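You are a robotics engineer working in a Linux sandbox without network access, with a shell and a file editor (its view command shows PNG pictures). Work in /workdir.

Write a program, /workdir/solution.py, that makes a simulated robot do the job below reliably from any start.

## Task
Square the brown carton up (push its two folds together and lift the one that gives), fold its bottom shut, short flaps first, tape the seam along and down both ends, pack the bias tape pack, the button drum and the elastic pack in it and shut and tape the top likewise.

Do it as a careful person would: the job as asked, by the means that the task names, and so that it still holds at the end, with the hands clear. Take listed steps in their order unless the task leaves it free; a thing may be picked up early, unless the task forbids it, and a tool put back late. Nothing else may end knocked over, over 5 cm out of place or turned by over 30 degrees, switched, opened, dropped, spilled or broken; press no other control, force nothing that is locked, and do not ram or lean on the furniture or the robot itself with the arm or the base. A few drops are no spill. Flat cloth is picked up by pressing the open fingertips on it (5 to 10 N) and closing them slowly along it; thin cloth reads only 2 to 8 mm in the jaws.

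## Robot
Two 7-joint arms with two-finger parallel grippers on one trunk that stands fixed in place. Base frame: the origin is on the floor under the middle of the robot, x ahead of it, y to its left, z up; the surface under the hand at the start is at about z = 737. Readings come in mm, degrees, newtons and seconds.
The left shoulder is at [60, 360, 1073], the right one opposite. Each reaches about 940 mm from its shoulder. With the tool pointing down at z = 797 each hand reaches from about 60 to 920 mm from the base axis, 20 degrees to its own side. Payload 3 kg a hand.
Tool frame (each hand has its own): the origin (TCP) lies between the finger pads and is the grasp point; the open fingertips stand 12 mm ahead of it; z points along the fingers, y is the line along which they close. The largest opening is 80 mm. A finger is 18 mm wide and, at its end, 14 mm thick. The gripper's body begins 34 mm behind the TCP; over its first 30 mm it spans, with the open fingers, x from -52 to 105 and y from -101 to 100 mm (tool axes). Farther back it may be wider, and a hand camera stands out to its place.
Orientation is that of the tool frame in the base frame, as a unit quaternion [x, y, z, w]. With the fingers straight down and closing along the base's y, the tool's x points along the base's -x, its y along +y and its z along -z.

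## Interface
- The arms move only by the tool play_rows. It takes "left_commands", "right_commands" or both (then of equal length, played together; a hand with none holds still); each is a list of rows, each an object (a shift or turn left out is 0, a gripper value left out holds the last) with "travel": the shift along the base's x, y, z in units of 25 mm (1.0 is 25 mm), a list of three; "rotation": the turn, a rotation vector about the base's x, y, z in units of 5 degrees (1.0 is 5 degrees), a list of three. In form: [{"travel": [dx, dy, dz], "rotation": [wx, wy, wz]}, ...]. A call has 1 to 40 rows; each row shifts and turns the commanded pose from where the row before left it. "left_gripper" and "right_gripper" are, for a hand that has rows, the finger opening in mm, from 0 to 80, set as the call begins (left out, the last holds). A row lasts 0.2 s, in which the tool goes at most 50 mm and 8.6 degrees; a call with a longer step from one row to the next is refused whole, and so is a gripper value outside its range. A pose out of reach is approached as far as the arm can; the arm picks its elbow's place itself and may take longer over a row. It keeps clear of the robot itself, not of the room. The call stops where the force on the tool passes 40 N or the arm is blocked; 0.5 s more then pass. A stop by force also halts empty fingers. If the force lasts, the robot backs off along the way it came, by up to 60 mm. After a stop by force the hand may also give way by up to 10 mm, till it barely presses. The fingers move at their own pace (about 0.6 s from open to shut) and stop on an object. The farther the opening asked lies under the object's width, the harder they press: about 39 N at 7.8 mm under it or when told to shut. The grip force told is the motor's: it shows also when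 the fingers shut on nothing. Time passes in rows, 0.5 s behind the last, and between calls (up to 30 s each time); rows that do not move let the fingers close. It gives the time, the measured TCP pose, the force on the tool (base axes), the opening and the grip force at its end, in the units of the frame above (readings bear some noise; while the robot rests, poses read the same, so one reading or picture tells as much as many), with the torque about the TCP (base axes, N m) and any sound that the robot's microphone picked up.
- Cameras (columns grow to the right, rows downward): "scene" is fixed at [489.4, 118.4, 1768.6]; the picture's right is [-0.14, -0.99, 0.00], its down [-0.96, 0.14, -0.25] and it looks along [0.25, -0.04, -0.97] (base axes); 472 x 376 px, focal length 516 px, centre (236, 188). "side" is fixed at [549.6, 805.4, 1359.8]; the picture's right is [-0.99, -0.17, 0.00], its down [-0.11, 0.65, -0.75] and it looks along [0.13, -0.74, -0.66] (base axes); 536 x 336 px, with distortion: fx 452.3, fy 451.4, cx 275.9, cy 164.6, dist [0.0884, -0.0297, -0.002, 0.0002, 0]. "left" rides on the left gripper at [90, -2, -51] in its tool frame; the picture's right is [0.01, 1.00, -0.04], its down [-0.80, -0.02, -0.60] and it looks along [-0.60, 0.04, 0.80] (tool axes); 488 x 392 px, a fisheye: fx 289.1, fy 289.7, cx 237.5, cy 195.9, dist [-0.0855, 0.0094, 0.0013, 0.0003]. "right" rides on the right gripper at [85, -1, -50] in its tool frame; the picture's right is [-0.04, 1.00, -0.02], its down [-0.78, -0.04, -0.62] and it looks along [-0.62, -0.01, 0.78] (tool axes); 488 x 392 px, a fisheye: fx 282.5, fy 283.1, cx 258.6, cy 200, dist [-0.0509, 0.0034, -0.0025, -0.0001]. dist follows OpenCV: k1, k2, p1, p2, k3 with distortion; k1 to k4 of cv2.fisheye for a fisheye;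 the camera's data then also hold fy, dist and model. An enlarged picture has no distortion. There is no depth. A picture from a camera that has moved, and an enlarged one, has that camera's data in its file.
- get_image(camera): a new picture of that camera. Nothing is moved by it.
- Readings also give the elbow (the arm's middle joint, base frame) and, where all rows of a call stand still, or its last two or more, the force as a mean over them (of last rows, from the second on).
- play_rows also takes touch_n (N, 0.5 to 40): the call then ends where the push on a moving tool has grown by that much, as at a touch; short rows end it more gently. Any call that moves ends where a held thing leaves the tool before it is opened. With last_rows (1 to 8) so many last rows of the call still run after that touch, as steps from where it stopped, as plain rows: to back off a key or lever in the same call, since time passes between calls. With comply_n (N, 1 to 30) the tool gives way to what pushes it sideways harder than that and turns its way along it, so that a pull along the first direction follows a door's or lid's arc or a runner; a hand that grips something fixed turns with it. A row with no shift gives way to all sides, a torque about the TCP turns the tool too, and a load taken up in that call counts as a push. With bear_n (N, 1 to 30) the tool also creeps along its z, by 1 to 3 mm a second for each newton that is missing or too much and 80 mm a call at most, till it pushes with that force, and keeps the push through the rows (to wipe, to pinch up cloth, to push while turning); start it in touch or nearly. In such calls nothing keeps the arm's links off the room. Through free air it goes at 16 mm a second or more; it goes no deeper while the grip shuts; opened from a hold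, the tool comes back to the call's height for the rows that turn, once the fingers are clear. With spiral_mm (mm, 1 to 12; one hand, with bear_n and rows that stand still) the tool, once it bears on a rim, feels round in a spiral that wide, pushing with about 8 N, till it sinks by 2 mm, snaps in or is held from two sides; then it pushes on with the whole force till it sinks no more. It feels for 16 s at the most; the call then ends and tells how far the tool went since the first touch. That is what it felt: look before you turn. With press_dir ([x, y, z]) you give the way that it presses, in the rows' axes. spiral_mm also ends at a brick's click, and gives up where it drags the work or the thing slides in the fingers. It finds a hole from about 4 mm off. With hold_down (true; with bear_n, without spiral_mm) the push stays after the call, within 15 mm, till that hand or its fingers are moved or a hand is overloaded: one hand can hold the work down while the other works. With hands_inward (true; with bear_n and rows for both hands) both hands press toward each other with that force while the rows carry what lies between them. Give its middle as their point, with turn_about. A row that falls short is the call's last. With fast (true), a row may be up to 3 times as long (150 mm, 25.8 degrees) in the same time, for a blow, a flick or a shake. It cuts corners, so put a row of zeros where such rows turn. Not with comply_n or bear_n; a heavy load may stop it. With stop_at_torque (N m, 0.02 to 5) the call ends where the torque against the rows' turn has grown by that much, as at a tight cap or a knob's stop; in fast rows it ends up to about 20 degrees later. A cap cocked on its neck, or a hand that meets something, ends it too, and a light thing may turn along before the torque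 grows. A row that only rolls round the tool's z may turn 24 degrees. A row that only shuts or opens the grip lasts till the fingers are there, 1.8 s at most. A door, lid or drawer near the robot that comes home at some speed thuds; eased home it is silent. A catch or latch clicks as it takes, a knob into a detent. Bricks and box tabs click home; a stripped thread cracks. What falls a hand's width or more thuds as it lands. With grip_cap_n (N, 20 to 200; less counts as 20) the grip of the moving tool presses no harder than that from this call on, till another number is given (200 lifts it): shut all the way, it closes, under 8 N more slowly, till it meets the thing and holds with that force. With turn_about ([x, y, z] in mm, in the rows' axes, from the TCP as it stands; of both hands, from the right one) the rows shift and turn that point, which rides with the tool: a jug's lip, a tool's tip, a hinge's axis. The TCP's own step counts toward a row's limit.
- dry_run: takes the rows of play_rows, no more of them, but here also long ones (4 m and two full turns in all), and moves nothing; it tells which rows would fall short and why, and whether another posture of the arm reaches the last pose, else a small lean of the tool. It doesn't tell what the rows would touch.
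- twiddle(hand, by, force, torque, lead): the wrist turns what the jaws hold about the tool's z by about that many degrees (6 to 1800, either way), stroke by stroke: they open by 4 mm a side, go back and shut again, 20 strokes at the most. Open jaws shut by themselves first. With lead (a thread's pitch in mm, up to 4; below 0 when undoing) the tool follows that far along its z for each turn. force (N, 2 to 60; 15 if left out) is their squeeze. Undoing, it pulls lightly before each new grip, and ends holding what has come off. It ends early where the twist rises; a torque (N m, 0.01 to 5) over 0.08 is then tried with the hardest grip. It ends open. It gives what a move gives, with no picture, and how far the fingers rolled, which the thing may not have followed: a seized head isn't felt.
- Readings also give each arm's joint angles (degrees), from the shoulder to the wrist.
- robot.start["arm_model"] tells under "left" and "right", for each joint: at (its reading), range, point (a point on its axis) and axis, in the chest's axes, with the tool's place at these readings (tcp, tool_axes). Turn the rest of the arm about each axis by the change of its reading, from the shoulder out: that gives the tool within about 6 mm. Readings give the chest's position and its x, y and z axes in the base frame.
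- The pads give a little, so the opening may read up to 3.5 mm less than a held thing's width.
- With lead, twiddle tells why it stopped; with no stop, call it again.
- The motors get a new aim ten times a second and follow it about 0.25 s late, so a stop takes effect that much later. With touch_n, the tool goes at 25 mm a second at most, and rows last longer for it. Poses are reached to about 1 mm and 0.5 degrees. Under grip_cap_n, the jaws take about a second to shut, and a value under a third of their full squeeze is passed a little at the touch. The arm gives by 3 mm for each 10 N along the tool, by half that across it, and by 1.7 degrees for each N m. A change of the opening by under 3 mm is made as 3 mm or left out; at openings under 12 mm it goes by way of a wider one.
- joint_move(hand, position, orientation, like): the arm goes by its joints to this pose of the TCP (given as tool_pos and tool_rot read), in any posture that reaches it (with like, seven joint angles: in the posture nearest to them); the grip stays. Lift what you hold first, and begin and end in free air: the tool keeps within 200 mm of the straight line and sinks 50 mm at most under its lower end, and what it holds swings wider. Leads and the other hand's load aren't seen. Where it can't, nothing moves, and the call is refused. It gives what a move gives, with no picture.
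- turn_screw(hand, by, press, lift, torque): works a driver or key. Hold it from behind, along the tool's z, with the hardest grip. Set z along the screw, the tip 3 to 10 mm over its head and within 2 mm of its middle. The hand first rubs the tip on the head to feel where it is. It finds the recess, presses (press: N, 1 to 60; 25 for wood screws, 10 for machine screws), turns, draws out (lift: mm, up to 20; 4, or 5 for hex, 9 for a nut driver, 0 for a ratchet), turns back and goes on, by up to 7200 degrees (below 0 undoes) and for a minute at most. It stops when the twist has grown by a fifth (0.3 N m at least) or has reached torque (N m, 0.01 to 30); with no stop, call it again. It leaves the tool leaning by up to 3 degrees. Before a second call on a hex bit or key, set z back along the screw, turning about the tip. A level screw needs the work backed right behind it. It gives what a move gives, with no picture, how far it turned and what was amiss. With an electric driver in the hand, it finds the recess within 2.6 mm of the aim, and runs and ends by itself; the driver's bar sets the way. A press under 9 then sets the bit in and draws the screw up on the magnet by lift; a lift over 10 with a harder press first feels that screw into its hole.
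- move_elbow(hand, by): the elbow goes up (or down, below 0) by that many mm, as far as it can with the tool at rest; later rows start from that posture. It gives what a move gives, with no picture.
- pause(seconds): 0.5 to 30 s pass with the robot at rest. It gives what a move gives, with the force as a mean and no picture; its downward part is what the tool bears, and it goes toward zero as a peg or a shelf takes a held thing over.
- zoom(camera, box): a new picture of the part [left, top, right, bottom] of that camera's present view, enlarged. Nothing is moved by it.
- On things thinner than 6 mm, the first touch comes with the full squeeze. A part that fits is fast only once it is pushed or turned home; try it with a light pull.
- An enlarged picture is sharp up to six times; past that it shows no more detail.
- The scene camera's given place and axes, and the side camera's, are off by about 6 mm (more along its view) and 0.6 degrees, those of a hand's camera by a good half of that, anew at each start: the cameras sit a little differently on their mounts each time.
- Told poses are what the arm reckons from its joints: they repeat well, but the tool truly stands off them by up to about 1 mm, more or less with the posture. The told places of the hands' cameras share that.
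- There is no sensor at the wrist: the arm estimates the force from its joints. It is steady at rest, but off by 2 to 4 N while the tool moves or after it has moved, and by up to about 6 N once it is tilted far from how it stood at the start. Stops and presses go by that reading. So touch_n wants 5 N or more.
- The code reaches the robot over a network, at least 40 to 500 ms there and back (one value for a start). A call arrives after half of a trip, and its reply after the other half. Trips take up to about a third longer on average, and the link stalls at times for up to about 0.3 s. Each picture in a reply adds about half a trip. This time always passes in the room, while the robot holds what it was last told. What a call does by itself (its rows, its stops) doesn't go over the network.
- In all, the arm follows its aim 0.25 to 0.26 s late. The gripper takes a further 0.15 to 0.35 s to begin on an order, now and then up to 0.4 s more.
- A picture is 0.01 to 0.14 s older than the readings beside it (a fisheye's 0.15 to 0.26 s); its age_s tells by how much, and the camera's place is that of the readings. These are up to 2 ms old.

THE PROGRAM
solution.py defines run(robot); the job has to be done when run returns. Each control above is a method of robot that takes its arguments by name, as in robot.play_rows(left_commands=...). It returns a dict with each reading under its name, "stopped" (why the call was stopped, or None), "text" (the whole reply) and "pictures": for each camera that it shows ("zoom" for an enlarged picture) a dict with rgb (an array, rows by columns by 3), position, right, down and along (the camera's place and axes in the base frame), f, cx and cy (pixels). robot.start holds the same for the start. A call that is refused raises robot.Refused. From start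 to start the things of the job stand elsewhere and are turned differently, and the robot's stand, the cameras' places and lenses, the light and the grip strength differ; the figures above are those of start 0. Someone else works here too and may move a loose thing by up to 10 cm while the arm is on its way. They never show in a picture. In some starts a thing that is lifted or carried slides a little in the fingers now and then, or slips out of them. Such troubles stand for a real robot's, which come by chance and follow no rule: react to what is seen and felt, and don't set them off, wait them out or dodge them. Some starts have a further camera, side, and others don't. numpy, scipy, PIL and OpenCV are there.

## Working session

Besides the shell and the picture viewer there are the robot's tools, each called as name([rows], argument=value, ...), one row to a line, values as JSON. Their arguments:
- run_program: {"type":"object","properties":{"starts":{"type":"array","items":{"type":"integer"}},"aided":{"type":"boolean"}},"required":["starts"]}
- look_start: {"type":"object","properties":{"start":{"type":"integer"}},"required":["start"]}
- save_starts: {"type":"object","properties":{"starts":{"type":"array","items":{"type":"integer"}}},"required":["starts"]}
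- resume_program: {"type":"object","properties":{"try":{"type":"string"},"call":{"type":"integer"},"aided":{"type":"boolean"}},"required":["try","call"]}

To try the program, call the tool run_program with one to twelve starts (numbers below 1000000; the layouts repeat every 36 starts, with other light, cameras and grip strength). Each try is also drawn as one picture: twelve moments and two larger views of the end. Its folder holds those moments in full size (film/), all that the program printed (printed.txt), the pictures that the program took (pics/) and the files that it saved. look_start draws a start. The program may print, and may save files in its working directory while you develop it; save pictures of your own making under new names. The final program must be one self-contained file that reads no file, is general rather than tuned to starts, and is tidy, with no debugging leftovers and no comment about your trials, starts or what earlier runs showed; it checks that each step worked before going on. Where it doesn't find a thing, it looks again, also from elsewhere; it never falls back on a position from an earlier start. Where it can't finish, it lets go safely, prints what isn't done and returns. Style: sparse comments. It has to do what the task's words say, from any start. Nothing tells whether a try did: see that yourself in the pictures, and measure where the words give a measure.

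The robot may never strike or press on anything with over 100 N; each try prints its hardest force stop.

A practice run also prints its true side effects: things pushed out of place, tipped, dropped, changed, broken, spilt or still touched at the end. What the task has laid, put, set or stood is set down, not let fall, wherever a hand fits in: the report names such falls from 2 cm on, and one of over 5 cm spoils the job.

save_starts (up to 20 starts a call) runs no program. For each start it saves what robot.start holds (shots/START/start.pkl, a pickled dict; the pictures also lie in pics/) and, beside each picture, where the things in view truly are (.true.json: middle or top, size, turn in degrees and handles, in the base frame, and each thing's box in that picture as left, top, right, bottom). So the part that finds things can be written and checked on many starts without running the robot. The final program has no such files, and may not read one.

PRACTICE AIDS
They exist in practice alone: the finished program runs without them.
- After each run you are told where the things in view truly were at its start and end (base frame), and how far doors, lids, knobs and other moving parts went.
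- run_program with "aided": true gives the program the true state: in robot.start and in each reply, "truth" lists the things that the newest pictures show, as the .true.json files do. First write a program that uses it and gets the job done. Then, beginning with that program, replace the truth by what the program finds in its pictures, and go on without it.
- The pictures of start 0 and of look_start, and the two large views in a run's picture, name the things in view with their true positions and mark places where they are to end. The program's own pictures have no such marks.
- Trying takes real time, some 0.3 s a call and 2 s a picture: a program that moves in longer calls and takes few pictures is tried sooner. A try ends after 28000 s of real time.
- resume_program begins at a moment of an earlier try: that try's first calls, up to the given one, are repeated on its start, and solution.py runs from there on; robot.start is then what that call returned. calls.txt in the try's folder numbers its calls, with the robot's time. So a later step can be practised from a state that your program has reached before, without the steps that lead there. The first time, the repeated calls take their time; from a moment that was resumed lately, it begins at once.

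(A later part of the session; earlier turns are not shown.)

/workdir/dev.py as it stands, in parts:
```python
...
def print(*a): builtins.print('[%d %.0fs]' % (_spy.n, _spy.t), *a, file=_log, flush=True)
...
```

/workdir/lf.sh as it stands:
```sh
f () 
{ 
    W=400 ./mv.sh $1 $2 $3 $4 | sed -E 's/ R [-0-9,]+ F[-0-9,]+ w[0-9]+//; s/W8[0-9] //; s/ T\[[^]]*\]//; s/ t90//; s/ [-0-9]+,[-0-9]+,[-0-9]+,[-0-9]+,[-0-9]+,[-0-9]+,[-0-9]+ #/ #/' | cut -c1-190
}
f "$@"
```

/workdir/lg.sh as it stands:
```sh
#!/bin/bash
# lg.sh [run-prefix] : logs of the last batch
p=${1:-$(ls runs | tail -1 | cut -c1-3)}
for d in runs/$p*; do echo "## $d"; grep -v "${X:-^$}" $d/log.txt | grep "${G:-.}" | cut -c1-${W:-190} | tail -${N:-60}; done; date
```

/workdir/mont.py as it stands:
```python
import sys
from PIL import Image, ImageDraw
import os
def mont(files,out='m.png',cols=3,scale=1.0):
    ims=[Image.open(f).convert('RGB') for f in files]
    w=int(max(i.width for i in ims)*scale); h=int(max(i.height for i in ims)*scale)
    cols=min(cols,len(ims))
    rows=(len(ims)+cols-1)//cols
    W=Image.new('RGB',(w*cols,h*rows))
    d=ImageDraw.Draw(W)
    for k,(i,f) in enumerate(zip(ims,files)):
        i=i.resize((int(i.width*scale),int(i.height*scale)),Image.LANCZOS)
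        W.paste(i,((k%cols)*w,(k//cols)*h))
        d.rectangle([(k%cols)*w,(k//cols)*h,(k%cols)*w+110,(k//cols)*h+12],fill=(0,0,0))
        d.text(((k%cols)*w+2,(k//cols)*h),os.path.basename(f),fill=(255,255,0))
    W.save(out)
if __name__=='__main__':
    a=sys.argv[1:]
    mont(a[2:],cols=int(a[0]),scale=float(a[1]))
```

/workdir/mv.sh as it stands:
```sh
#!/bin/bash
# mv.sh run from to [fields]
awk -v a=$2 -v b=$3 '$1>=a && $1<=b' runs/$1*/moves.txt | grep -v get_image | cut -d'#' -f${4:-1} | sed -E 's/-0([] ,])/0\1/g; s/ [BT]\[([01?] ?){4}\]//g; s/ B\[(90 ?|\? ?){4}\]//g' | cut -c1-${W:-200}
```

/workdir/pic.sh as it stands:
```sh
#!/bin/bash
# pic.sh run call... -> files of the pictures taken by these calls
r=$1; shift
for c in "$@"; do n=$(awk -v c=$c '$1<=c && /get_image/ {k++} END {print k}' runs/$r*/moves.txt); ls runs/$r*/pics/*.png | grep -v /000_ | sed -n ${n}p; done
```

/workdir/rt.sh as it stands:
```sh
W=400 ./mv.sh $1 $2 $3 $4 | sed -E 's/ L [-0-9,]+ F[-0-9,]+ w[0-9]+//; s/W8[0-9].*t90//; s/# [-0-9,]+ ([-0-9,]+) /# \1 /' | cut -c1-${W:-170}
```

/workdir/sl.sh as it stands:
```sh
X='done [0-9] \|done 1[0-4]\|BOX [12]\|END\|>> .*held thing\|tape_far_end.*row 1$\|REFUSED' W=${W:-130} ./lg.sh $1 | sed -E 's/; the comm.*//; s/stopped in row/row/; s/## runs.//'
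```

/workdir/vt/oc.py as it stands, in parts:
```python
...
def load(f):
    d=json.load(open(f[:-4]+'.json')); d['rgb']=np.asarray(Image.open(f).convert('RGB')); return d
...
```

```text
truly, at the end (base frame, mm): brown carton middle [445.0, -5.0, 802.0], turned -167.0 degrees; bias tape pack middle [430.0, 41.0, 769.0], turned 104.0 degrees; brown carton inside top [428.0, 70.0, 757.0], turned -167.0 degrees; button drum middle [418.0, 107.0, 781.0], turned 52.0 degrees; elastic pack middle [428.0, 46.0, 800.0], turned 102.0 degrees; brown carton right top flap middle [353.0, 55.0, 849.0], turned to 89.8 degrees (shut 90.0, open 0.0); brown carton right wall middle [316.0, 45.0, 802.0], turned to 87.5 degrees (shut 90.0, open 0.0); brown carton right bottom flap middle [353.0, 55.0, 755.0], turned to 89.7 degrees (shut 90.0, open 0.0); brown carton back top flap middle [414.0, 106.0, 852.0], turned to 89.9 degrees (shut 90.0, open 0.0); brown carton front top flap middle [437.0, 33.0, 852.0], turned to 90.1 degrees (shut 90.0, open 0.0); brown carton back wall middle [405.0, 144.0, 802.0], turned to 92.5 degrees (shut 90.0, open 0.0); brown carton back bottom flap middle [414.0, 106.0, 751.0], turned to 90.0 degrees (shut 90.0, open 0.0); brown carton front bottom flap middle [437.0, 33.0, 751.0], turned to 90.0 degrees (shut 90.0, open 0.0); brown carton left top flap middle [497.0, 84.0, 849.0], turned to 89.8 degrees (shut 90.0, open 0.0); brown carton left bottom flap middle [497.0, 84.0, 755.0], turned to 89.7 degrees (shut 90.0, open 0.0); brown carton left wall middle [534.0, 94.0, 802.0], turned to 87.5 degrees (shut 90.0, open 0.0)
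truly, parts that move: brown carton back bottom flap turns from 90 (shut) to 0 (open) degrees: 0 at the start, 0 to 90.3 on the way, 90 at the end; brown carton right bottom flap turns from 90 (shut) to 0 (open) degrees: -0 at the start, -0 to 91.3 on the way, 89.7 at the end; brown carton back wall turns from 90 (shut) to 0 (open) degrees: 178 at the start, 89.4 to 178 on the way, 92.5 at the end; brown carton right wall turns from 90 (shut) to 0 (open) degrees: 2 at the start, 2 to 90.6 on the way, 87.5 at the end; brown carton front bottom flap turns from 90 (shut) to 0 (open) degrees: 0 at the start, -0.5 to 90.3 on the way, 90 at the end; brown carton back top flap turns from 90 (shut) to 0 (open) degrees: 0 at the start, -87.6 to 90.3 on the way, 89.9 at the end; brown carton left bottom flap turns from 90 (shut) to 0 (open) degrees: 0 at the start, 0 to 99.8 on the way, 89.7 at the end; brown carton right top flap turns from 90 (shut) to 0 (open) degrees: -0 at the start, -0.1 to 99.8 on the way, 89.8 at the end

start 68: the program ran to its end; ended at 773 s after 367 calls; force stops 0; side effects: none; picture: runs/089_start68/film.png
truly, at the start (base frame, mm): brown carton middle [680.0, 265.0, 742.0], turned -70.0 degrees; bias tape pack middle [689.0, -136.0, 767.0], turned 177.0 degrees; brown carton inside top [638.0, 250.0, 819.0], turned -70.0 degrees; button drum middle [741.0, -231.0, 767.0], turned 164.0 degrees; elastic pack middle [639.0, -205.0, 766.0], turned -64.0 degrees; brown carton left bottom flap middle [588.0, 269.0, 749.0], turned to 0.0 degrees (shut 90.0, open 0.0); brown carton left wall middle [668.0, 298.0, 749.0], turned to 2.0 degrees (shut 90.0, open 0.0); order board middle [684.0, -179.0, 746.0], turned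 84.0 degrees; brown carton front bottom flap middle [597.0, 235.0, 742.0], turned to 0.0 degrees (shut 90.0, open 0.0); red tape gun middle [684.0, 489.0, 769.0], turned 10.0 degrees; brown carton left top flap middle [748.0, 326.0, 749.0], turned to 0.0 degrees (shut 90.0, open 0.0); brown carton front top flap middle [764.0, 295.0, 742.0], turned to 0.0 degrees (shut 90.0, open 0.0); brown carton back bottom flap middle [647.0, 94.0, 751.0], turned to 0.0 degrees (shut 90.0, open 0.0); brown carton back wall middle [731.0, 124.0, 751.0], turned to 178.0 degrees (shut 90.0, open 0.0)
truly, at the end (base frame, mm): brown carton middle [432.0, -8.0, 793.0], turned -166.0 degrees; bias tape pack middle [415.0, 42.0, 759.0], turned -76.0 degrees; brown carton inside top [414.0, 66.0, 748.0], turned -166.0 degrees; button drum middle [399.0, 106.0, 760.0], turned 10.0 degrees; elastic pack middle [415.0, 46.0, 788.0], turned 105.0 degrees; brown carton right top flap middle [339.0, 49.0, 840.0], turned to 89.9 degrees (shut 90.0, open 0.0); brown carton right wall middle [302.0, 39.0, 793.0], turned to 87.5 degrees (shut 90.0, open 0.0); brown carton back top flap middle [399.0, 102.0, 843.0], turned to 90.2 degrees (shut 90.0, open 0.0); brown carton front top flap middle [423.0, 29.0, 843.0], turned to 90.3 degrees (shut 90.0, open 0.0); brown carton back wall middle [390.0, 139.0, 793.0], turned to 92.5 degrees (shut 90.0, open 0.0); brown carton back bottom flap middle [399.0, 102.0, 742.0], turned to 90.0 degrees (shut 90.0, open 0.0); brown carton front bottom flap middle [423.0, 29.0, 742.0], turned to 90.0 degrees (shut 90.0, open 0.0); brown carton left top flap middle [483.0, 81.0, 840.0], turned to 89.9 degrees (shut 90.0, open 0.0); brown carton left bottom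 flap middle [483.0, 81.0, 746.0], turned to 89.7 degrees (shut 90.0, open 0.0); brown carton left wall middle [520.0, 92.0, 793.0], turned to 87.5 degrees (shut 90.0, open 0.0); red tape gun middle [683.0, 490.0, 769.0], turned 10.0 degrees
truly, parts that move: brown carton left bottom flap turns from 90 (shut) to 0 (open) degrees: 0 at the start, 0 to 99.6 on the way, 89.7 at the end; brown carton left wall turns from 90 (shut) to 0 (open) degrees: 2 at the start, 2 to 91.1 on the way, 87.5 at the end; brown carton front bottom flap turns from 90 (shut) to 0 (open) degrees: 0 at the start, -0.3 to 90.3 on the way, 90 at the end; brown carton left top flap turns from 90 (shut) to 0 (open) degrees: 0 at the start, 0 to 90.9 on the way, 89.9 at the end; brown carton front top flap turns from 90 (shut) to 0 (open) degrees: 0 at the start, -3.5 to 90.3 on the way, 90.3 at the end; brown carton back bottom flap turns from 90 (shut) to 0 (open) degrees: 0 at the start, 0 to 90.3 on the way, 90 at the end; brown carton back wall turns from 90 (shut) to 0 (open) degrees: 178 at the start, 88.9 to 178 on the way, 92.5 at the end; brown carton right bottom flap turns from 90 (shut) to 0 (open) degrees: -0 at the start, -0.1 to 90.4 on the way, 89.7 at the end

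start 69: the program ran to its end; ended at 810 s after 372 calls; force stops 0; side effects: none; picture: runs/089_start69/film.png
truly, at the start (base frame, mm): brown carton middle [665.0, 112.0, 750.0], turned -99.0 degrees; bias tape pack middle [628.0, -272.0, 774.0], turned 76.0 degrees; brown carton inside top [621.0, 119.0, 827.0], turned -99.0 degrees; button drum middle [577.0, -207.0, 773.0], turned 52.0 degrees; elastic pack middle [707.0, -229.0, 773.0], turned -104.0 degrees; brown carton left wall middle [671.0, 146.0, 756.0], turned to 2.0 degrees (shut 90.0, open 0.0); brown carton left bottom flap middle [587.0, 160.0, 756.0], turned to 0.0 degrees (shut 90.0, open 0.0); brown carton front bottom flap middle [577.0, 126.0, 750.0], turned to 0.0 degrees (shut 90.0, open 0.0); brown carton left top flap middle [755.0, 133.0, 756.0], turned to 0.0 degrees (shut 90.0, open 0.0); brown carton front top flap middle [753.0, 98.0, 750.0], turned to 0.0 degrees (shut 90.0, open 0.0); brown carton back wall middle [641.0, -36.0, 759.0], turned to 178.0 degrees (shut 90.0, open 0.0); brown carton back bottom flap middle [554.0, -22.0, 759.0], turned to 0.0 degrees (shut 90.0, open 0.0); order board middle [640.0, -252.0, 753.0], turned -101.0 degrees; brown carton back top flap middle [729.0, -50.0, 759.0], turned to 0.0 degrees (shut 90.0, open 0.0); red tape gun middle [730.0, 430.0, 777.0], turned 0.0 degrees; carton leaflet middle [947.0, 38.0, 881.0], turned -94.0 degrees
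truly, at the end (base frame, mm): brown carton middle [411.0, -15.0, 801.0], turned -167.0 degrees; bias tape pack middle [397.0, 35.0, 767.0], turned -76.0 degrees; brown carton inside top [394.0, 60.0, 756.0], turned -167.0 degrees; button drum middle [380.0, 102.0, 766.0], turned -114.0 degrees; elastic pack middle [395.0, 41.0, 796.0], turned 104.0 degrees; brown carton right top flap middle [319.0, 45.0, 847.0], turned to 89.9 degrees (shut 90.0, open 0.0); brown carton right wall middle [282.0, 35.0, 801.0], turned to 87.5 degrees (shut 90.0, open 0.0); brown carton back top flap middle [379.0, 96.0, 851.0], turned to 90.2 degrees (shut 90.0, open 0.0); brown carton front top flap middle [402.0, 22.0, 851.0], turned to 90.2 degrees (shut 90.0, open 0.0); brown carton back wall middle [371.0, 133.0, 801.0], turned to 92.5 degrees (shut 90.0, open 0.0); brown carton back bottom flap middle [379.0, 96.0, 750.0], turned to 90.0 degrees (shut 90.0, open 0.0); brown carton front bottom flap middle [402.0, 22.0, 750.0], turned to 90.0 degrees (shut 90.0, open 0.0); brown carton left top flap middle [463.0, 74.0, 847.0], turned to 89.9 degrees (shut 90.0, open 0.0); brown carton left bottom flap middle [463.0, 74.0, 754.0], turned to 89.7 degrees (shut 90.0, open 0.0); brown carton left wall middle [500.0, 84.0, 801.0], turned to 87.5 degrees (shut 90.0, open 0.0); red tape gun middle [731.0, 430.0, 777.0], turned 0.0 degrees
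truly, parts that move: brown carton left wall turns from 90 (shut) to 0 (open) degrees: 2 at the start, 2 to 91 on the way, 87.5 at the end; brown carton left bottom flap turns from 90 (shut) to 0 (open) degrees: 0 at the start, 0 to 99.8 on the way, 89.7 at the end; brown carton front bottom flap turns from 90 (shut) to 0 (open) degrees: 0 at the start, -0.4 to 90.3 on the way, 90 at the end; brown carton left top flap turns from 90 (shut) to 0 (open) degrees: 0 at the start, 0 to 90.7 on the way, 89.9 at the end; brown carton front top flap turns from 90 (shut) to 0 (open) degrees: 0 at the start, -2.4 to 90.3 on the way, 90.2 at the end; brown carton back wall turns from 90 (shut) to 0 (open) degrees: 178 at the start, 89 to 178 on the way, 92.5 at the end; brown carton back bottom flap turns from 90 (shut) to 0 (open) degrees: 0 at the start, -0.1 to 90.3 on the way, 90 at the end; brown carton back top flap turns from 90 (shut) to 0 (open) degrees: 0 at the start, -95.9 to 90.3 on the way, 90.2 at the end

start 70: the program ran to its end; ended at 886 s after 469 calls; force stops 0; side effects: post carton front bottom is still touched; picture: runs/089_start70/film.png
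truly, at the start (base frame, mm): bias tape pack middle [673.0, -102.0, 775.0], turned -65.0 degrees; brown carton inside top [624.0, 241.0, 827.0], turned -105.0 degrees; button drum middle [702.0, -200.0, 777.0], turned -168.0 degrees; elastic pack middle [616.0, -209.0, 774.0], turned -46.0 degrees; brown carton left bottom flap middle [594.0, 285.0, 757.0], turned to 0.0 degrees (shut 90.0, open 0.0); order board middle [673.0, -150.0, 755.0], turned 91.0 degrees; brown carton front bottom flap middle [581.0, 252.0, 750.0], turned to 0.0 degrees (shut 90.0, open 0.0); brown carton left wall middle [676.0, 264.0, 757.0], turned to 2.0 degrees (shut 90.0, open 0.0); brown carton back bottom flap middle [543.0, 107.0, 760.0], turned to 0.0 degrees (shut 90.0, open 0.0); brown carton right wall middle [620.0, 50.0, 753.0], turned to 2.0 degrees (shut 90.0, open 0.0); brown carton right bottom flap middle [538.0, 72.0, 753.0], turned to -0.0 degrees (shut 90.0, open 0.0); small yellow t-shirt middle [740.0, -381.0, 802.0], its own corners (two of the hem, then the upper outer ends) [[745.0, -460.0, 771.0], [736.0, -388.0, 771.0], [838.0, -332.0, 771.0], [664.0, -437.0, 771.0]], the middle of its top edge [763.0, -297.0, 775.0], 21% lying open; brown carton back wall middle [629.0, 85.0, 760.0], turned to 178.0 degrees (shut 90.0, open 0.0); brown carton right top flap middle [702.0, 29.0, 753.0], turned to -0.0 degrees (shut 90.0, open 0.0); brown carton left top flap middle [758.0, 242.0, 757.0], turned to 0.0 degrees (shut 90.0, open 0.0); brown carton front top flap middle [753.0, 207.0, 750.0], turned to 0.0 degrees (shut 90.0, open 0.0)
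truly, at the end (base frame, mm): brown carton middle [431.0, 7.0, 875.0], turned 14.0 degrees; bias tape pack middle [673.0, -102.0, 775.0], turned -65.0 degrees; brown carton inside top [413.0, 81.0, 920.0], turned 14.0 degrees; button drum middle [702.0, -200.0, 777.0], turned -168.0 degrees; elastic pack middle [616.0, -209.0, 774.0], turned -46.0 degrees; brown carton front bottom flap middle [422.0, 44.0, 926.0], turned to 90.3 degrees (shut 90.0, open 0.0); brown carton right bottom flap middle [487.0, 101.0, 922.0], turned to 90.0 degrees (shut 90.0, open 0.0); brown carton back bottom flap middle [409.0, 120.0, 926.0], turned to 90.1 degrees (shut 90.0, open 0.0); red tape gun middle [501.0, 344.0, 778.0], turned -13.0 degrees; brown carton left bottom flap middle [344.0, 63.0, 922.0], turned to 90.0 degrees (shut 90.0, open 0.0); brown carton right wall middle [524.0, 109.0, 875.0], turned to 87.6 degrees (shut 90.0, open 0.0); brown carton back wall middle [400.0, 157.0, 875.0], turned to 92.4 degrees (shut 90.0, open 0.0); brown carton front top flap middle [431.0, 7.0, 786.0], turned to 0.9 degrees (shut 90.0, open 0.0); brown carton left wall middle [307.0, 55.0, 875.0], turned to 87.6 degrees (shut 90.0, open 0.0); brown carton right top flap middle [524.0, 109.0, 790.0], turned to -0.0 degrees (shut 90.0, open 0.0); brown carton back top flap middle [400.0, 157.0, 786.0], turned to 0.8 degrees (shut 90.0, open 0.0)
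truly, parts that move: brown carton left bottom flap turns from 90 (shut) to 0 (open) degrees: 0 at the start, 0 to 99.9 on the way, 90 at the end; brown carton front bottom flap turns from 90 (shut) to 0 (open) degrees: 0 at the start, -0.3 to 90.3 on the way, 90.3 at the end; brown carton left wall turns from 90 (shut) to 0 (open) degrees: 2 at the start, 2 to 91.1 on the way, 87.6 at the end; brown carton back bottom flap turns from 90 (shut) to 0 (open) degrees: 0 at the start, -0.2 to 90.3 on the way, 90.1 at the end; brown carton right wall turns from 90 (shut) to 0 (open) degrees: 2 at the start, 2 to 91.1 on the way, 87.6 at the end; brown carton right bottom flap turns from 90 (shut) to 0 (open) degrees: -0 at the start, -0 to 90.9 on the way, 90 at the end; brown carton back wall turns from 90 (shut) to 0 (open) degrees: 178 at the start, 88.9 to 178 on the way, 92.4 at the end; brown carton right top flap turns from 90 (shut) to 0 (open) degrees: -0 at the start, -0 to -0 on the way, -0 at the end

start 71: the program ran to its end; ended at 891 s after 418 calls; force stops 2, the hardest at 40 N; side effects: none; picture: runs/089_start71/film.png
truly, at the start (base frame, mm): bias tape pack middle [593.0, -146.0, 774.0], turned -47.0 degrees; brown carton inside top [537.0, 236.0, 826.0], turned -130.0 degrees; button drum middle [655.0, -81.0, 776.0], turned -161.0 degrees; elastic pack middle [696.0, -181.0, 773.0], turned 86.0 degrees; order board middle [629.0, -143.0, 753.0], turned -161.0 degrees; brown carton left bottom flap middle [529.0, 289.0, 756.0], turned to 0.0 degrees (shut 90.0, open 0.0); brown carton left wall middle [593.0, 234.0, 756.0], turned to 2.0 degrees (shut 90.0, open 0.0); brown carton front bottom flap middle [503.0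, 265.0, 750.0], turned to 0.0 degrees (shut 90.0, open 0.0); brown carton right top flap middle [516.0, 11.0, 752.0], turned to -0.0 degrees (shut 90.0, open 0.0); red tape gun middle [650.0, 494.0, 777.0], turned 16.0 degrees; brown carton back top flap middle [541.0, 35.0, 759.0], turned to 0.0 degrees (shut 90.0, open 0.0); brown carton left top flap middle [658.0, 179.0, 756.0], turned to 0.0 degrees (shut 90.0, open 0.0); small yellow t-shirt middle [639.0, -408.0, 799.0], its own corners (two of the hem, then the upper outer ends) [[663.0, -483.0, 769.0], [637.0, -415.0, 769.0], [723.0, -336.0, 769.0], [578.0, -480.0, 769.0]], the middle of its top edge [641.0, -320.0, 773.0], 20% lying open; brown carton front top flap middle [638.0, 150.0, 750.0], turned to 0.0 degrees (shut 90.0, open 0.0); brown carton right wall middle [451.0, 66.0, 752.0], turned to 2.0 degrees (shut 90.0, open 0.0); brown carton back wall middle [474.0, 93.0, 759.0], turned to 178.0 degrees (shut 90.0, open 0.0)
truly, at the end (base frame, mm): brown carton middle [409.0, -15.0, 800.0], turned -166.0 degrees; bias tape pack middle [391.0, 34.0, 767.0], turned 105.0 degrees; brown carton inside top [390.0, 59.0, 756.0], turned -166.0 degrees; button drum middle [374.0, 103.0, 769.0], turned 34.0 degrees; brown carton right top flap middle [315.0, 42.0, 847.0], turned to 89.7 degrees (shut 90.0, open 0.0); brown carton right wall middle [278.0, 31.0, 800.0], turned to 87.5 degrees (shut 90.0, open 0.0); brown carton back top flap middle [375.0, 95.0, 851.0], turned to 90.0 degrees (shut 90.0, open 0.0); brown carton front top flap middle [399.0, 22.0, 851.0], turned to 90.1 degrees (shut 90.0, open 0.0); brown carton back wall middle [365.0, 132.0, 800.0], turned to 92.5 degrees (shut 90.0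, open 0.0); brown carton back bottom flap middle [375.0, 95.0, 750.0], turned to 90.0 degrees (shut 90.0, open 0.0); brown carton front bottom flap middle [399.0, 22.0, 750.0], turned to 90.0 degrees (shut 90.0, open 0.0); brown carton left top flap middle [459.0, 75.0, 847.0], turned to 89.7 degrees (shut 90.0, open 0.0); brown carton left bottom flap middle [459.0, 75.0, 753.0], turned to 89.7 degrees (shut 90.0, open 0.0); brown carton left wall middle [495.0, 85.0, 800.0], turned to 87.5 degrees (shut 90.0, open 0.0); red tape gun middle [650.0, 491.0, 777.0], turned 16.0 degrees
truly, parts that move: brown carton left bottom flap turns from 90 (shut) to 0 (open) degrees: 0 at the start, 0 to 99.5 on the way, 89.7 at the end; brown carton left wall turns from 90 (shut) to 0 (open) degrees: 2 at the start, 2 to 90.5 on the way, 87.5 at the end; brown carton front bottom flap turns from 90 (shut) to 0 (open) degrees: 0 at the start, -0.2 to 90.3 on the way, 90 at the end; brown carton right top flap turns from 90 (shut) to 0 (open) degrees: -0 at the start, -0 to 100 on the way, 89.7 at the end; brown carton back top flap turns from 90 (shut) to 0 (open) degrees: 0 at the start, -94.2 to 90.3 on the way, 90 at the end; brown carton left top flap turns from 90 (shut) to 0 (open) degrees: 0 at the start, 0 to 90.3 on the way, 89.7 at the end; brown carton front top flap turns from 90 (shut) to 0 (open) degrees: 0 at the start, -2.4 to 90.3 on the way, 90.1 at the end; brown carton right wall turns from 90 (shut) to 0 (open) degrees: 2 at the start, 2 to 90.5 on the way, 87.5 at the end

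start 72: the program ran to its end; ended at 750 s after 366 calls; force stops 0; side effects: none; picture: runs/089_start72/film.png
truly, at the start (base frame, mm): brown carton middle [676.0, 270.0, 739.0], turned -92.0 degrees; bias tape pack middle [707.0, -217.0, 765.0], turned -46.0 degrees; brown carton inside top [631.0, 272.0, 816.0], turned -92.0 degrees; button drum middle [677.0, -121.0, 766.0], turned -99.0 degrees; elastic pack middle [766.0, -140.0, 764.0], turned 176.0 degrees; brown carton left bottom flap middle [592.0, 309.0, 745.0], turned to 0.0 degrees (shut 90.0, open 0.0); brown carton front bottom flap middle [587.0, 274.0, 739.0], turned to 0.0 degrees (shut 90.0, open 0.0); order board middle [725.0, -175.0, 743.0], turned -99.0 degrees; brown carton back bottom flap middle [581.0, 124.0, 748.0], turned to 0.0 degrees (shut 90.0, open 0.0); brown carton left wall middle [677.0, 305.0, 745.0], turned to 2.0 degrees (shut 90.0, open 0.0); small yellow t-shirt middle [645.0, -415.0, 790.0], its own corners (two of the hem, then the upper outer ends) [[634.0, -493.0, 760.0], [640.0, -421.0, 760.0], [752.0, -387.0, 760.0], [559.0, -453.0, 760.0]], the middle of its top edge [685.0, -337.0, 764.0], 20% lying open; brown carton right bottom flap middle [583.0, 89.0, 741.0], turned to -0.0 degrees (shut 90.0, open 0.0); brown carton back wall middle [669.0, 120.0, 748.0], turned to 178.0 degrees (shut 90.0, open 0.0); dark willow basket middle [654.0, -420.0, 777.0], turned -12.0 degrees; brown carton right wall middle [668.0, 85.0, 741.0], turned to 2.0 degrees (shut 90.0, open 0.0); brown carton left top flap middle [762.0, 301.0, 745.0], turned to 0.0 degrees (shut 90.0, open 0.0)
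truly, at the end (base frame, mm): brown carton middle [451.0, -5.0, 790.0], turned -167.0 degrees; bias tape pack middle [434.0, 45.0, 757.0], turned 104.0 degrees; brown carton inside top [435.0, 70.0, 745.0], turned -167.0 degrees; button drum middle [422.0, 110.0, 757.0], turned 95.0 degrees; elastic pack middle [434.0, 48.0, 787.0], turned -76.0 degrees; brown carton right top flap middle [359.0, 55.0, 836.0], turned to 89.9 degrees (shut 90.0, open 0.0); brown carton right wall middle [322.0, 45.0, 790.0], turned to 87.5 degrees (shut 90.0, open 0.0); brown carton back top flap middle [420.0, 106.0, 840.0], turned to 90.2 degrees (shut 90.0, open 0.0); brown carton front top flap middle [443.0, 33.0, 840.0], turned to 90.2 degrees (shut 90.0, open 0.0); brown carton back wall middle [411.0, 144.0, 790.0], turned to 92.5 degrees (shut 90.0, open 0.0); brown carton back bottom flap middle [420.0, 106.0, 739.0], turned to 90.0 degrees (shut 90.0, open 0.0); brown carton front bottom flap middle [443.0, 33.0, 739.0], turned to 90.0 degrees (shut 90.0, open 0.0); brown carton left top flap middle [504.0, 84.0, 836.0], turned to 89.9 degrees (shut 90.0, open 0.0); brown carton left bottom flap middle [504.0, 84.0, 743.0], turned to 89.7 degrees (shut 90.0, open 0.0); brown carton left wall middle [541.0, 94.0, 790.0], turned to 87.5 degrees (shut 90.0, open 0.0); red tape gun middle [813.0, 498.0, 766.0], turned 12.0 degrees
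truly, parts that move: brown carton left bottom flap turns from 90 (shut) to 0 (open) degrees: 0 at the start, 0 to 99.8 on the way, 89.7 at the end; brown carton front bottom flap turns from 90 (shut) to 0 (open) degrees: 0 at the start, -0.6 to 90.3 on the way, 90 at the end; brown carton back bottom flap turns from 90 (shut) to 0 (open) degrees: 0 at the start, 0 to 90.3 on the way, 90 at the end; brown carton left wall turns from 90 (shut) to 0 (open) degrees: 2 at the start, 2 to 91.1 on the way, 87.5 at the end; brown carton right bottom flap turns from 90 (shut) to 0 (open) degrees: -0 at the start, -0 to 90.6 on the way, 89.7 at the end; brown carton back wall turns from 90 (shut) to 0 (open) degrees: 178 at the start, 88.9 to 178 on the way, 92.5 at the end; brown carton right wall turns from 90 (shut) to 0 (open) degrees: 2 at the start, 2 to 91.1 on the way, 87.5 at the end; brown carton left top flap turns from 90 (shut) to 0 (open) degrees: 0 at the start, 0 to 90.3 on the way, 89.9 at the end

start 74: the program ran to its end; ended at 605 s after 261 calls; force stops 1, the hardest at 75 N; side effects: post carton front bottom is still touched; tape gun is still touched; picture: runs/089_start74/film.png
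truly, at the start (base frame, mm): bias tape pack middle [686.0, -218.0, 756.0], turned -125.0 degrees; brown carton inside top [672.0, 257.0, 809.0], turned -178.0 degrees; button drum middle [629.0, -138.0, 757.0], turned -90.0 degrees; elastic pack middle [716.0, -143.0, 755.0], turned -170.0 degrees; order board middle [679.0, -182.0, 736.0], turned -90.0 degrees; brown carton back bottom flap middle [520.0, 295.0, 741.0], turned to 0.0 degrees (shut 90.0, open 0.0); brown carton back wall middle [524.0, 206.0, 741.0], turned to 178.0 degrees (shut 90.0, open 0.0); brown carton front bottom flap middle [670.0, 301.0, 732.0], turned to 0.0 degrees (shut 90.0, open 0.0); brown carton back top flap middle [527.0, 118.0, 741.0], turned to 0.0 degrees (shut 90.0, open 0.0); brown carton left bottom flap middle [705.0, 299.0, 739.0], turned to 0.0 degrees (shut 90.0, open 0.0); small yellow t-shirt middle [721.0, -423.0, 783.0], its own corners (two of the hem, then the upper outer ends) [[725.0, -503.0, 752.0], [717.0, -431.0, 752.0], [819.0, -374.0, 752.0], [644.0, -478.0, 752.0]], the middle of its top edge [744.0, -339.0, 756.0], 21% lying open; brown carton right top flap middle [492.0, 120.0, 735.0], turned to -0.0 degrees (shut 90.0, open 0.0); brown carton left wall middle [708.0, 214.0, 739.0], turned to 2.0 degrees (shut 90.0, open 0.0); red tape gun middle [684.0, 476.0, 759.0], turned 23.0 degrees; dark willow basket middle [730.0, -427.0, 769.0], turned 0.0 degrees; brown carton front top flap middle [677.0, 124.0, 732.0], turned to 0.0 degrees (shut 90.0, open 0.0)
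truly, at the end (base frame, mm): brown carton middle [410.0, -9.0, 857.0], turned 15.0 degrees; bias tape pack middle [686.0, -218.0, 756.0], turned -125.0 degrees; brown carton inside top [390.0, 65.0, 901.0], turned 15.0 degrees; button drum middle [629.0, -138.0, 757.0], turned -90.0 degrees; elastic pack middle [716.0, -143.0, 755.0], turned -170.0 degrees; brown carton front bottom flap middle [400.0, 28.0, 907.0], turned to 90.0 degrees (shut 90.0, open 0.0); red tape gun middle [343.0, 227.0, 1000.0], turned -76.0 degrees; brown carton right bottom flap middle [464.0, 86.0, 904.0], turned to 89.7 degrees (shut 90.0, open 0.0); brown carton back bottom flap middle [387.0, 104.0, 908.0], turned to 89.4 degrees (shut 90.0, open 0.0); brown carton left bottom flap middle [322.0, 46.0, 904.0], turned to 89.7 degrees (shut 90.0, open 0.0); brown carton right wall middle [501.0, 94.0, 857.0], turned to 87.5 degrees (shut 90.0, open 0.0); brown carton back wall middle [377.0, 141.0, 857.0], turned to 92.5 degrees (shut 90.0, open 0.0); brown carton front top flap middle [410.0, -9.0, 768.0], turned to -0.2 degrees (shut 90.0, open 0.0); brown carton left wall middle [285.0, 38.0, 857.0], turned to 87.5 degrees (shut 90.0, open 0.0); brown carton right top flap middle [501.0, 94.0, 772.0], turned to -0.1 degrees (shut 90.0, open 0.0); brown carton back top flap middle [377.0, 140.0, 768.0], turned to 1.4 degrees (shut 90.0, open 0.0)
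truly, parts that move: brown carton back bottom flap turns from 90 (shut) to 0 (open) degrees: 0 at the start, -0.6 to 90.3 on the way, 89.4 at the end; brown carton back wall turns from 90 (shut) to 0 (open) degrees: 178 at the start, 90.3 to 178 on the way, 92.5 at the end; brown carton front bottom flap turns from 90 (shut) to 0 (open) degrees: 0 at the start, -0.5 to 90.3 on the way, 90 at the end; brown carton back top flap turns from 90 (shut) to 0 (open) degrees: 0 at the start, -1.1 to 3.6 on the way, 1.4 at the end; brown carton left bottom flap turns from 90 (shut) to 0 (open) degrees: 0 at the start, 0 to 99.8 on the way, 89.7 at the end; brown carton right top flap turns from 90 (shut) to 0 (open) degrees: -0 at the start, -0.1 to -0 on the way, -0.1 at the end; brown carton left wall turns from 90 (shut) to 0 (open) degrees: 2 at the start, 2 to 89.7 on the way, 87.5 at the end; brown carton front top flap turns from 90 (shut) to 0 (open) degrees: 0 at the start, -2.4 to 3.8 on the way, -0.2 at the end
```

```bash
cd /workdir && bash sl.sh 089; grep -h 'BOX 1' runs/089*/log.txt | sed -E 's/.*BOX 1//' | head -24 | tr '\n' ';'
```

```text
089_start56
[149 319s] Taping stopped: row 8 (left hand): the held thing left the tool
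[156 329s] ACT hoist_gun [ 97. 228.] 37 roll
[180 384s] ACT grip_gun [143. 209.] -43 plate
[351 756s] ACT grip_gun [218. 411.] 13 plate
089_start61
[290 608s] >> fold_short_flaps row 9 (left hand): the force on the tool passed its limit at 40 N 
[291 609s] FAILED 12 fold the short top flaps Failed('row 9 (left hand): the force on the tool passed its limit at 40 N
089_start64
089_start65
[228 469s] Packing the button drum stopped: the fingers missed the button drum
089_start66
[11 16s] >> watch row 13 (right hand): the force on the tool passed its limit at 57 N 
[11 16s] FAILED 0 find the carton and the tape gun Failed('row 13 (right hand): the force on the tool passed its limit 
089_start67
[364 788s] Taping stopped: row 25 (left hand): the held thing left the tool
[371 800s] ACT hoist_gun [336. 283.] 14 hub
[382 834s] Taping stopped: row 36 (left hand): the held thing left the tool
[389 846s] ACT hoist_gun [365. 215.] -60 hub
[412 907s] ACT grip_gun [112. 239.] -15 plate
089_start68
089_start69
089_start70
[108 228s] Taping stopped: row 13 (left hand): the held thing left the tool
[118 244s] ACT hoist_gun [ 52. 223.] 57 roll
[129 264s] ACT hoist_gun [ 53. 224.] 57 roll
[140 284s] ACT hoist_gun [ 55. 224.] 57 roll
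[151 304s] ACT hoist_gun [ 56. 224.] 57 roll
[162 324s] ACT hoist_gun [ 56. 224.] 57 roll
[173 344s] ACT hoist_gun [ 58. 225.] 58 roll
[184 364s] ACT hoist_gun [ 60. 226.] 58 roll
[191 380s] Taping stopped: the tape gun could not be picked up
[200 392s] ACT hoist_gun [ 49. 224.] 58 roll
[211 412s] ACT hoist_gun [ 51. 225.] 58 roll
[222 432s] ACT hoist_gun [ 52. 225.] 58 roll
[233 452s] ACT hoist_gun [ 54. 227.] 58 roll
[244 471s] ACT hoist_gun [ 54. 227.] 58 roll
[255 491s] ACT hoist_gun [ 56. 227.] 58 roll
[266 511s] ACT hoist_gun [ 56. 228.] 58 roll
[273 527s] Taping stopped: the tape gun could not be picked up
[282 539s] ACT hoist_gun [ 60. 227.] 59 roll
[293 559s] ACT hoist_gun [ 62. 228.] 59 roll
[304 579s] ACT hoist_gun [ 63. 228.] 59 roll
[315 598s] ACT hoist_gun [ 64. 229.] 59 roll
[326 618s] ACT hoist_gun [ 64. 228.] 59 roll
[337 638s] ACT hoist_gun [ 65. 229.] 59 roll
[348 658s] ACT hoist_gun [ 66. 229.] 60 roll
[355 674s] Taping stopped: the tape gun could not be picked up
[364 686s] ACT drag_gun [ 55. 229.] 60 roll
[376 707s] ACT drag_gun [137. 150.] 46 plate
[393 742s] ACT grip_gun [241. 242.] 45 plate
[439 829s] >> roll heard: snap, thud
[442 833s] Taping stopped: the tape gun has slid in the fingers
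[459 870s] ACT grip_gun [116. 241.] -14 plate
[466 886s] Taping stopped: row 6 (left hand): the held thing left the tool
[466 886s] FAILED 6 tape the bottom Failed('taping fails again and again') W88 B[90 90 90 90] T[? -0 1 1] box 416,82,875 y14 t90 i
089_start71
[343 716s] >> roll row 31 (left hand): the force on the tool passed its limit at 40 N 
[344 717s] Taping stopped: row 31 (left hand): the force on the tool passed its limit at 40 N (the readings are from af
[350 739s] >> lay_gun row 31 (left hand): the force on the tool passed its limit at 40 N 
[351 740s] Taping stopped: row 31 (left hand): the force on the tool passed its limit at 40 N (the readings are from af
[371 783s] ACT grip_gun [-22. 303.] -15 plate
089_start72
089_start74
[163 369s] Taping stopped: the tape does not take on an end of the carton
[169 395s] >> lay_gun row 31 (left hand): the force on the tool passed its limit at 75 N 
[170 396s] Taping stopped: row 31 (left hand): the force on the tool passed its limit at 75 N (the readings are from af
[186 439s] ACT drag_gun [ 58. 270.] -14 plate
[202 470s] ACT grip_gun [116. 272.] -14 plate
[214 500s] >> roll left hand out of reach, approached as far as the arm can: row 7 (row 7: joint 4 at its end (1 is at the shoulde
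[214 500s] Taping stopped: a pose is out of reach
[230 542s] ACT drag_gun [ 59. 281.] -14 plate
[246 574s] ACT grip_gun [117. 285.] -15 plate
[258 604s] >> roll left hand out of reach, approached as far as the arm can: row 7 (row 7: joint 4 at its end (1 is at the shoulde
[258 604s] Taping stopped: a pose is out of reach
[258 604s] FAILED 6 tape the bottom Failed('taping fails again and again') W88 B[90 90 90 89] T[? -0 -0 2] box 394,66,857 y15 t90 
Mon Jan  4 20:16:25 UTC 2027
 [-3.7  2.2] -0.2 s0.5; [-0.9 -1.9] -0.6 s-2.5; [1.  4.1] 0.2 s1.9; [-1.4  5. ] -0.4 s1.1; [1.6 1.8] 0.4 s-1.8; [-1.6  4.6] 0.1 s1.4; [-1.   1.2] -0.1 s-2.5; [-0.5  4.2] 0.7 s1.4; [2.  0.7] 0.0 s-1.8; [-2.3  3.9] 0.0 s0.9; [0.8 0.6] -0.2 s-2.4; [-0.4  4.8] -0.5 s2.5; [-4.2  2.2] -0.1 s-4.8; [1.6 4.7] 0.3 s3.1; [2.3 3.8] 0.6 s3.1; [ 0.1 -1.4] -0.1 s3.1; [ 6.8 -3.1] -0.1 s3.1; [-0.9 -3.6] -0.1 s3.1; [2.1 2.2] 0.5 s2.5; [2.6 0.7] 0.6 s-1.8; [3.  0.3] 0.5 s-1.8; [-0.6  3.4] 0.2 s1.4; [1.5 0.3] 0.2 s-2.2; [-1.9  3.5] 0.1 s1.1;
```

```bash
cd /workdir && W=330 ./mv.sh 089_start66 1 11 1,2 | sed -E 's/W2 flat[^#]*t0//; s/stopped.*limit//' | cut -c1-170; W=330 ./mv.sh 089_start61 288 291 1,2 | sed -E 's/W8[0-9].*t90//; s/stopped.*limit//'| cut -c1-170; grep 'done 0' runs/089_start61/log.txt; python3 mont.py 3 0.8 $(./pic.sh 089_start66 12 13 14) $(./pic.sh 089_start61 292 293 294)
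```

```text
1 overview L 430,520,1120 F0,-2,1 w80 R 430,-330,1119 F1,-2,-3 w80 W? flat 680,126,747 y-103 t0  # -1,-30,-20,139,-10,69,-40 10,-34,-5,144,-2,70,-18 
6 overview L 430,520,1120 F0,-1,1 w80 R 430,-330,1120 F1,-2,-3 w80 W? flat 680,126,747 y-103 t0  # -1,-29,-20,139,-10,69,-39 10,-33,-5,144,-3,70,-18 
11 watch L 529,80,996 F0,-1,0 w80 R 619,-534,998 F2,-2,-1 w80   at 57 N  # 25,5,6,124,-1,52,-35 5,12,-23,116,5,54,-86 
288 fold_short_flaps L 429,115,838 F-5,-1,16 w0 R 430,28,845 F1,2,3 w79   # 1,25,9,145,96,73,11 36,20,10,130,-7,31,51 
289 fold_short_flaps L 430,198,876 F-3,-2,1 w0 R 430,28,846 F-1,1,4 w79   # -6,17,2,149,83,79,15 36,20,10,130,-7,31,51 
290 fold_short_flaps L 576,189,862 F-2,0,1 w64 R 430,28,847 F1,0,3 w79   at 40 N  # -6,39,2,114,76,90,84 36,20,10,130,-7,31,51 
291 fold_short_flaps L 576,189,861 F-2,0,1 w64 R 431,28,844 F-2,0,4 w79   # -6,39,2,114,76,90,84 35,20,10,130,-7,30,51 
[14 14s] done 0 find the carton and the tape gun W2 B[0 ? 0 0] T[0 ? 0 0] (380.0,30.0,-84.0,733.2) (470.0,30.0,-90.0,733.2) (550.0,40.0,15.0,733.2)
```

View /workdir/m.png

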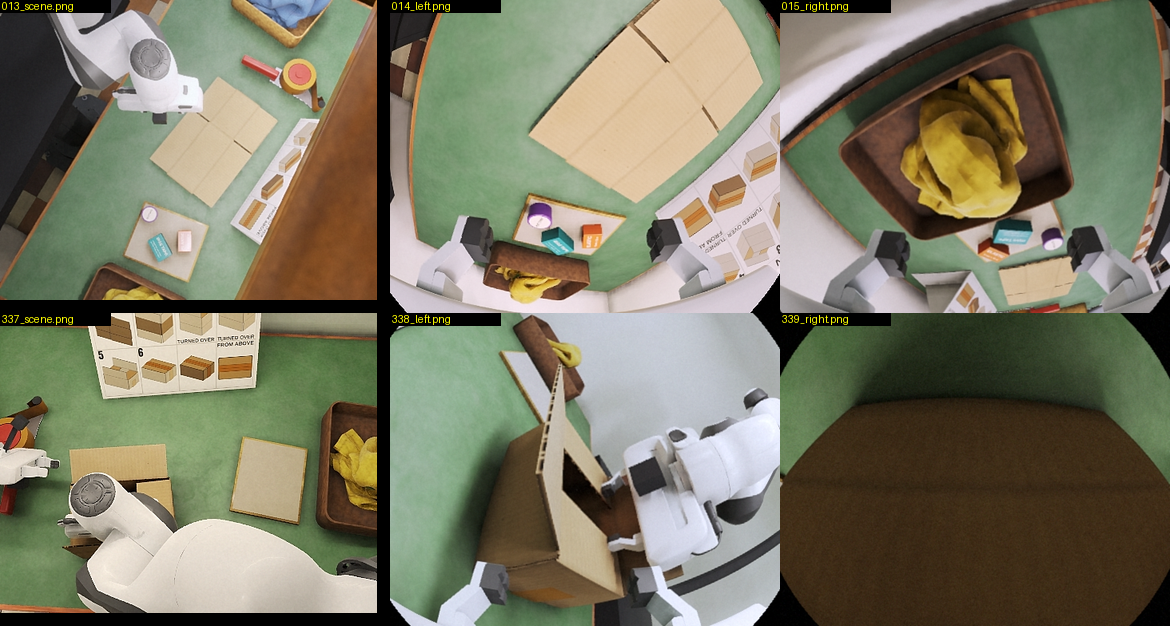

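```bash
cd /workdir && bash lf.sh 089_start74 140 170 1,4 | sed -E 's/stopped.*limit//; s/ M[-0-9,]+//; s/ c[-0-9,]+//' | cut -c1-130; echo; bash lf.sh 089_start71 337 351 1,2,4 | sed -E 's/stopped.*limit//; s/ M[-0-9,]+//; s/ c[-0-9,]+//' | cut -c1-150
```

```text
140 roll L 566,107,1094 F0,-1,9 w22 box 553,103,857 y15 heard: rip, rip # h59,0,-11 piv15 pry10
141 roll L 622,122,1096 F0,0,11 w22 box 553,103,857 y15 heard: rip # h58,0,-11 piv15 pry10
144 tape_far_end L 622,122,1096 F0,0,11 w22 box 553,103,857 y15 left hand out of reach, approached as far as the arm can: row 1 # 
145 roll L 803,170,1016 F2,1,-4 w24 box 553,103,857 y15  # h58,4,-10 piv14 pry6
146 tape_far_end L 803,170,1016 F2,1,-3 w24 box 553,103,857 y15  # h58,4,-10 piv14 pry5
147 tape_far_end L 621,122,1015 F3,0,-4 w24 box 393,66,857 y15  # h58,5,-10 piv14 pry5
148 tape_far_end L 621,122,1016 F3,-1,-4 w24 box 393,66,857 y15  # h58,5,-9 piv14 pry6
149 roll L 658,133,1003 F2,0,-5 w24 box 393,66,857 y15  # h58,4,-10 piv15 pry6
150 roll L 668,135,984 F2,0,-4 w24 box 393,66,857 y15  # h58,4,-10 piv14 pry5
151 roll L 653,132,992 F8,2,-4 w25 box 393,66,857 y15 heard: rip # h58,9,-10 piv14 pry1
152 roll L 654,132,983 F6,0,-3 w25 box 393,66,857 y15  # h58,8,-9 piv14 pry2
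153 roll L 650,131,984 F8,1,-4 w25 box 392,66,857 y15  # h59,10,-10 piv14 pry0
154 roll L 648,130,986 F9,1,-4 w26 box 392,66,857 y15  # h58,11,-10 piv14 pry0
155 roll L 644,129,990 F7,1,-6 w26 box 392,66,857 y15  # h59,13,-11 piv14 pry-2
156 roll L 641,128,993 F7,1,-5 w27 box 392,66,857 y15  # h58,14,-11 piv15 pry-4
157 roll L 638,127,996 F6,0,-4 w27 box 392,66,857 y15  # h59,16,-10 piv14 pry-6
158 roll L 652,131,980 F1,0,-4 w27 box 392,66,857 y15  # h59,15,-10 piv14 pry-5
159 roll L 648,130,978 F2,-1,-4 w27 box 392,66,857 y15  # h59,15,-10 piv14 pry-5
160 roll L 646,129,978 F2,0,-5 w27 box 392,66,857 y15  # h59,15,-10 piv14 pry-5
161 roll L 643,128,976 F2,0,-4 w27 box 392,66,857 y15  # h59,14,-10 piv14 pry-4
162 roll L 640,128,977 F4,0,-4 w27 box 392,66,857 y15  # h59,16,-10 piv14 pry-5
163 roll L 638,128,976 F5,2,-4 w27 box 392,66,857 y15  # h58,16,-10 piv15 pry-5
164 give_up_gun L 638,128,976 F5,1,-4 w27 box 392,66,857 y15  # h58,16,-10 piv15 pry-5
165 veer L 637,127,1004 F0,-1,-6 w27 box 392,65,857 y15 left hand out of reach, approached as far as the arm can: row 11 (row 11: 
166 veer L 637,128,1032 F1,0,-5 w25 box 392,65,857 y15  # h61,10,-12 piv15 pry1
167 veer L 581,336,1032 F0,-2,-4 w22 box 392,65,857 y15  # h61,0,-18 piv21 pry10
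168 veer L 633,274,1032 F0,0,-4 w22 box 392,65,857 y15  # h61,0,-18 piv21 pry10
169 lay_gun L 404,339,764 F1,-1,3 w28 box 393,65,857 y15  at 75 N  # h62,-4,-10 piv4 pry12
170 lay_gun L 404,339,764 F1,-2,4 w28 box 392,66,857 y15  # h62,-4,-9 piv4 pry12

337 roll L 504,96,1033 F-2,0,6 w22 box 545,104,800 y-164 heard: rip # -14,-8,31,147,107,59,38 # h61,0,-14 piv17 pry11
338 roll L 554,110,1034 F-2,1,8 w22 box 545,104,800 y-164 heard: rip # -16,0,29,138,101,58,40 # h61,0,-14 piv18 pry10
339 roll L 612,126,1036 F-1,1,8 w22 box 545,104,800 y-164 heard: rip, rip # -16,9,27,128,94,57,45 # h62,-1,-14 piv18 pry11
342 tape_far_end L 612,126,1036 F-1,1,7 w22 box 545,104,800 y-164 left hand out of reach, approached as far as the arm can: row 1 # -16,9,27,128,94,57
343 roll L 788,175,970 F0,2,-4 w22 box 546,104,800 y-164  at 40 N  # -15,51,21,78,68,74,110 # h61,0,-14 piv17 
344 roll L 788,174,971 F1,1,-4 w22 box 546,104,800 y-164  # -15,50,21,78,68,74,110 # h62,0,-14 piv17 pry10
345 give_up_gun L 788,174,971 F1,1,-4 w22 box 546,104,800 y-164  # -15,50,21,78,68,74,110 # h62,0,-14 piv17 pry10
346 veer L 787,174,1008 F1,2,1 w22 box 546,104,800 y-164 left hand out of reach, approached as far as the arm can: row 12 (row 12: joint 5 at its end 
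347 veer L 788,175,1042 F0,3,-5 w22 box 546,104,800 y-164  # -4,34,10,87,67,61,98 # h61,-1,-14 piv18 pry11
348 veer L 730,382,1043 F-1,-1,1 w22 box 546,104,800 y-164  # 47,28,-52,101,6,52,118 # h63,0,-14 piv18 pry11
349 veer L 694,320,1042 F1,0,-2 w22 box 546,104,800 y-164  # -16,8,23,125,76,13,-53 # h61,0,-13 piv18 pry10
350 lay_gun L 468,382,783 F1,-1,4 w25 box 546,104,800 y-164  at 40 N  # -15,19,16,145,116,8,-102 # h60,-3,-17 p
351 lay_gun L 467,382,783 F-1,-1,6 w25 box 546,104,800 y-164  # -15,19,16,145,116,8,-102 # h60,-3,-17 piv15 pry13
```

```bash
cd /workdir && ls shots | wc -l; ls shots/0 shots/0/pics; python3 - <<'EOF'
import json,glob
L={}
for f in glob.glob('/workdir/shots/*/**/*.true.json',recursive=True):
    s=int(f.split('/')[3]); d=json.load(open(f)); d=d if isinstance(d,list) else d.get('things',d)
    for t in d:
        if 'leaflet' in t['name']: L[s%36]=t
print(next(iter(L.values())))
print(' '.join('%d:%s/%.0f'%(k,','.join('%.0f'%x for x in L[k]['centre'][:2]),L[k]['yaw']) for k in sorted(L)))
EOF
bash lf.sh 089_start71 322 328 1,2 | cut -c1-110; grep -h 'done 0' runs/089_start71/log.txt runs/088_start37/log.txt | cut -c70-; python3 mont.py 2 0.9 runs/089_start71/pics/000_scene.png runs/089_start74/pics/000_scene.png
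```

```text
36
shots/0:
pics
start.pkl

shots/0/pics:
000_left.json
000_left.png
000_left.true.json
000_right.json
000_right.png
000_right.true.json
000_scene.json
000_scene.png
000_scene.true.json
000_side.json
000_side.png
000_side.true.json
{'name': 'carton leaflet', 'centre': [918.0, 193.0, 877.0], 'size': [420.0, 193.0, 265.0], 'yaw': -89.0, 'tilt': 0, 'foot_top_z': [744.0, 1010.0], 'box': [50, 229, 336, 406]}
9:918,193/-89 14:914,172/-97
323 roll L 367,59,980 F0,2,-2 w22 box 544,104,800 y-164  # -5,-21,39,166,128,61,32 23,53,19,72,13,70,-120 
324 roll L 394,66,980 F-5,1,-2 w22 box 545,104,800 y-164 heard: rip # -8,-16,37,162,123,61,32 23,53,19,72,13,7
325 roll L 394,66,997 F-6,0,-4 w22 box 545,104,800 y-164 heard: rip # -7,-20,36,162,122,61,36 23,53,19,72,13,7
326 roll L 394,65,1016 F-6,0,-2 w22 box 545,104,800 y-164 heard: rip # -6,-24,35,162,120,61,41 23,53,19,72,13,
327 roll L 387,64,1048 F0,0,-2 w22 box 545,104,800 y-164  # -4,-31,35,164,119,60,46 23,53,19,72,13,70,-120 
0 0] flat 523,150,750 y-130 t0 (380.0,60.0,-96.0,747.1) (430.0,110.0,-90.0,747.1) (540.0,100.0,15.0,747.1)
0 0 0] flat 602,70,749 y-97 t0 (380.0,-45.0,-96.0,748.4) (480.0,70.0,-90.0,748.4) (560.0,90.0,15.0,748.4)
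```

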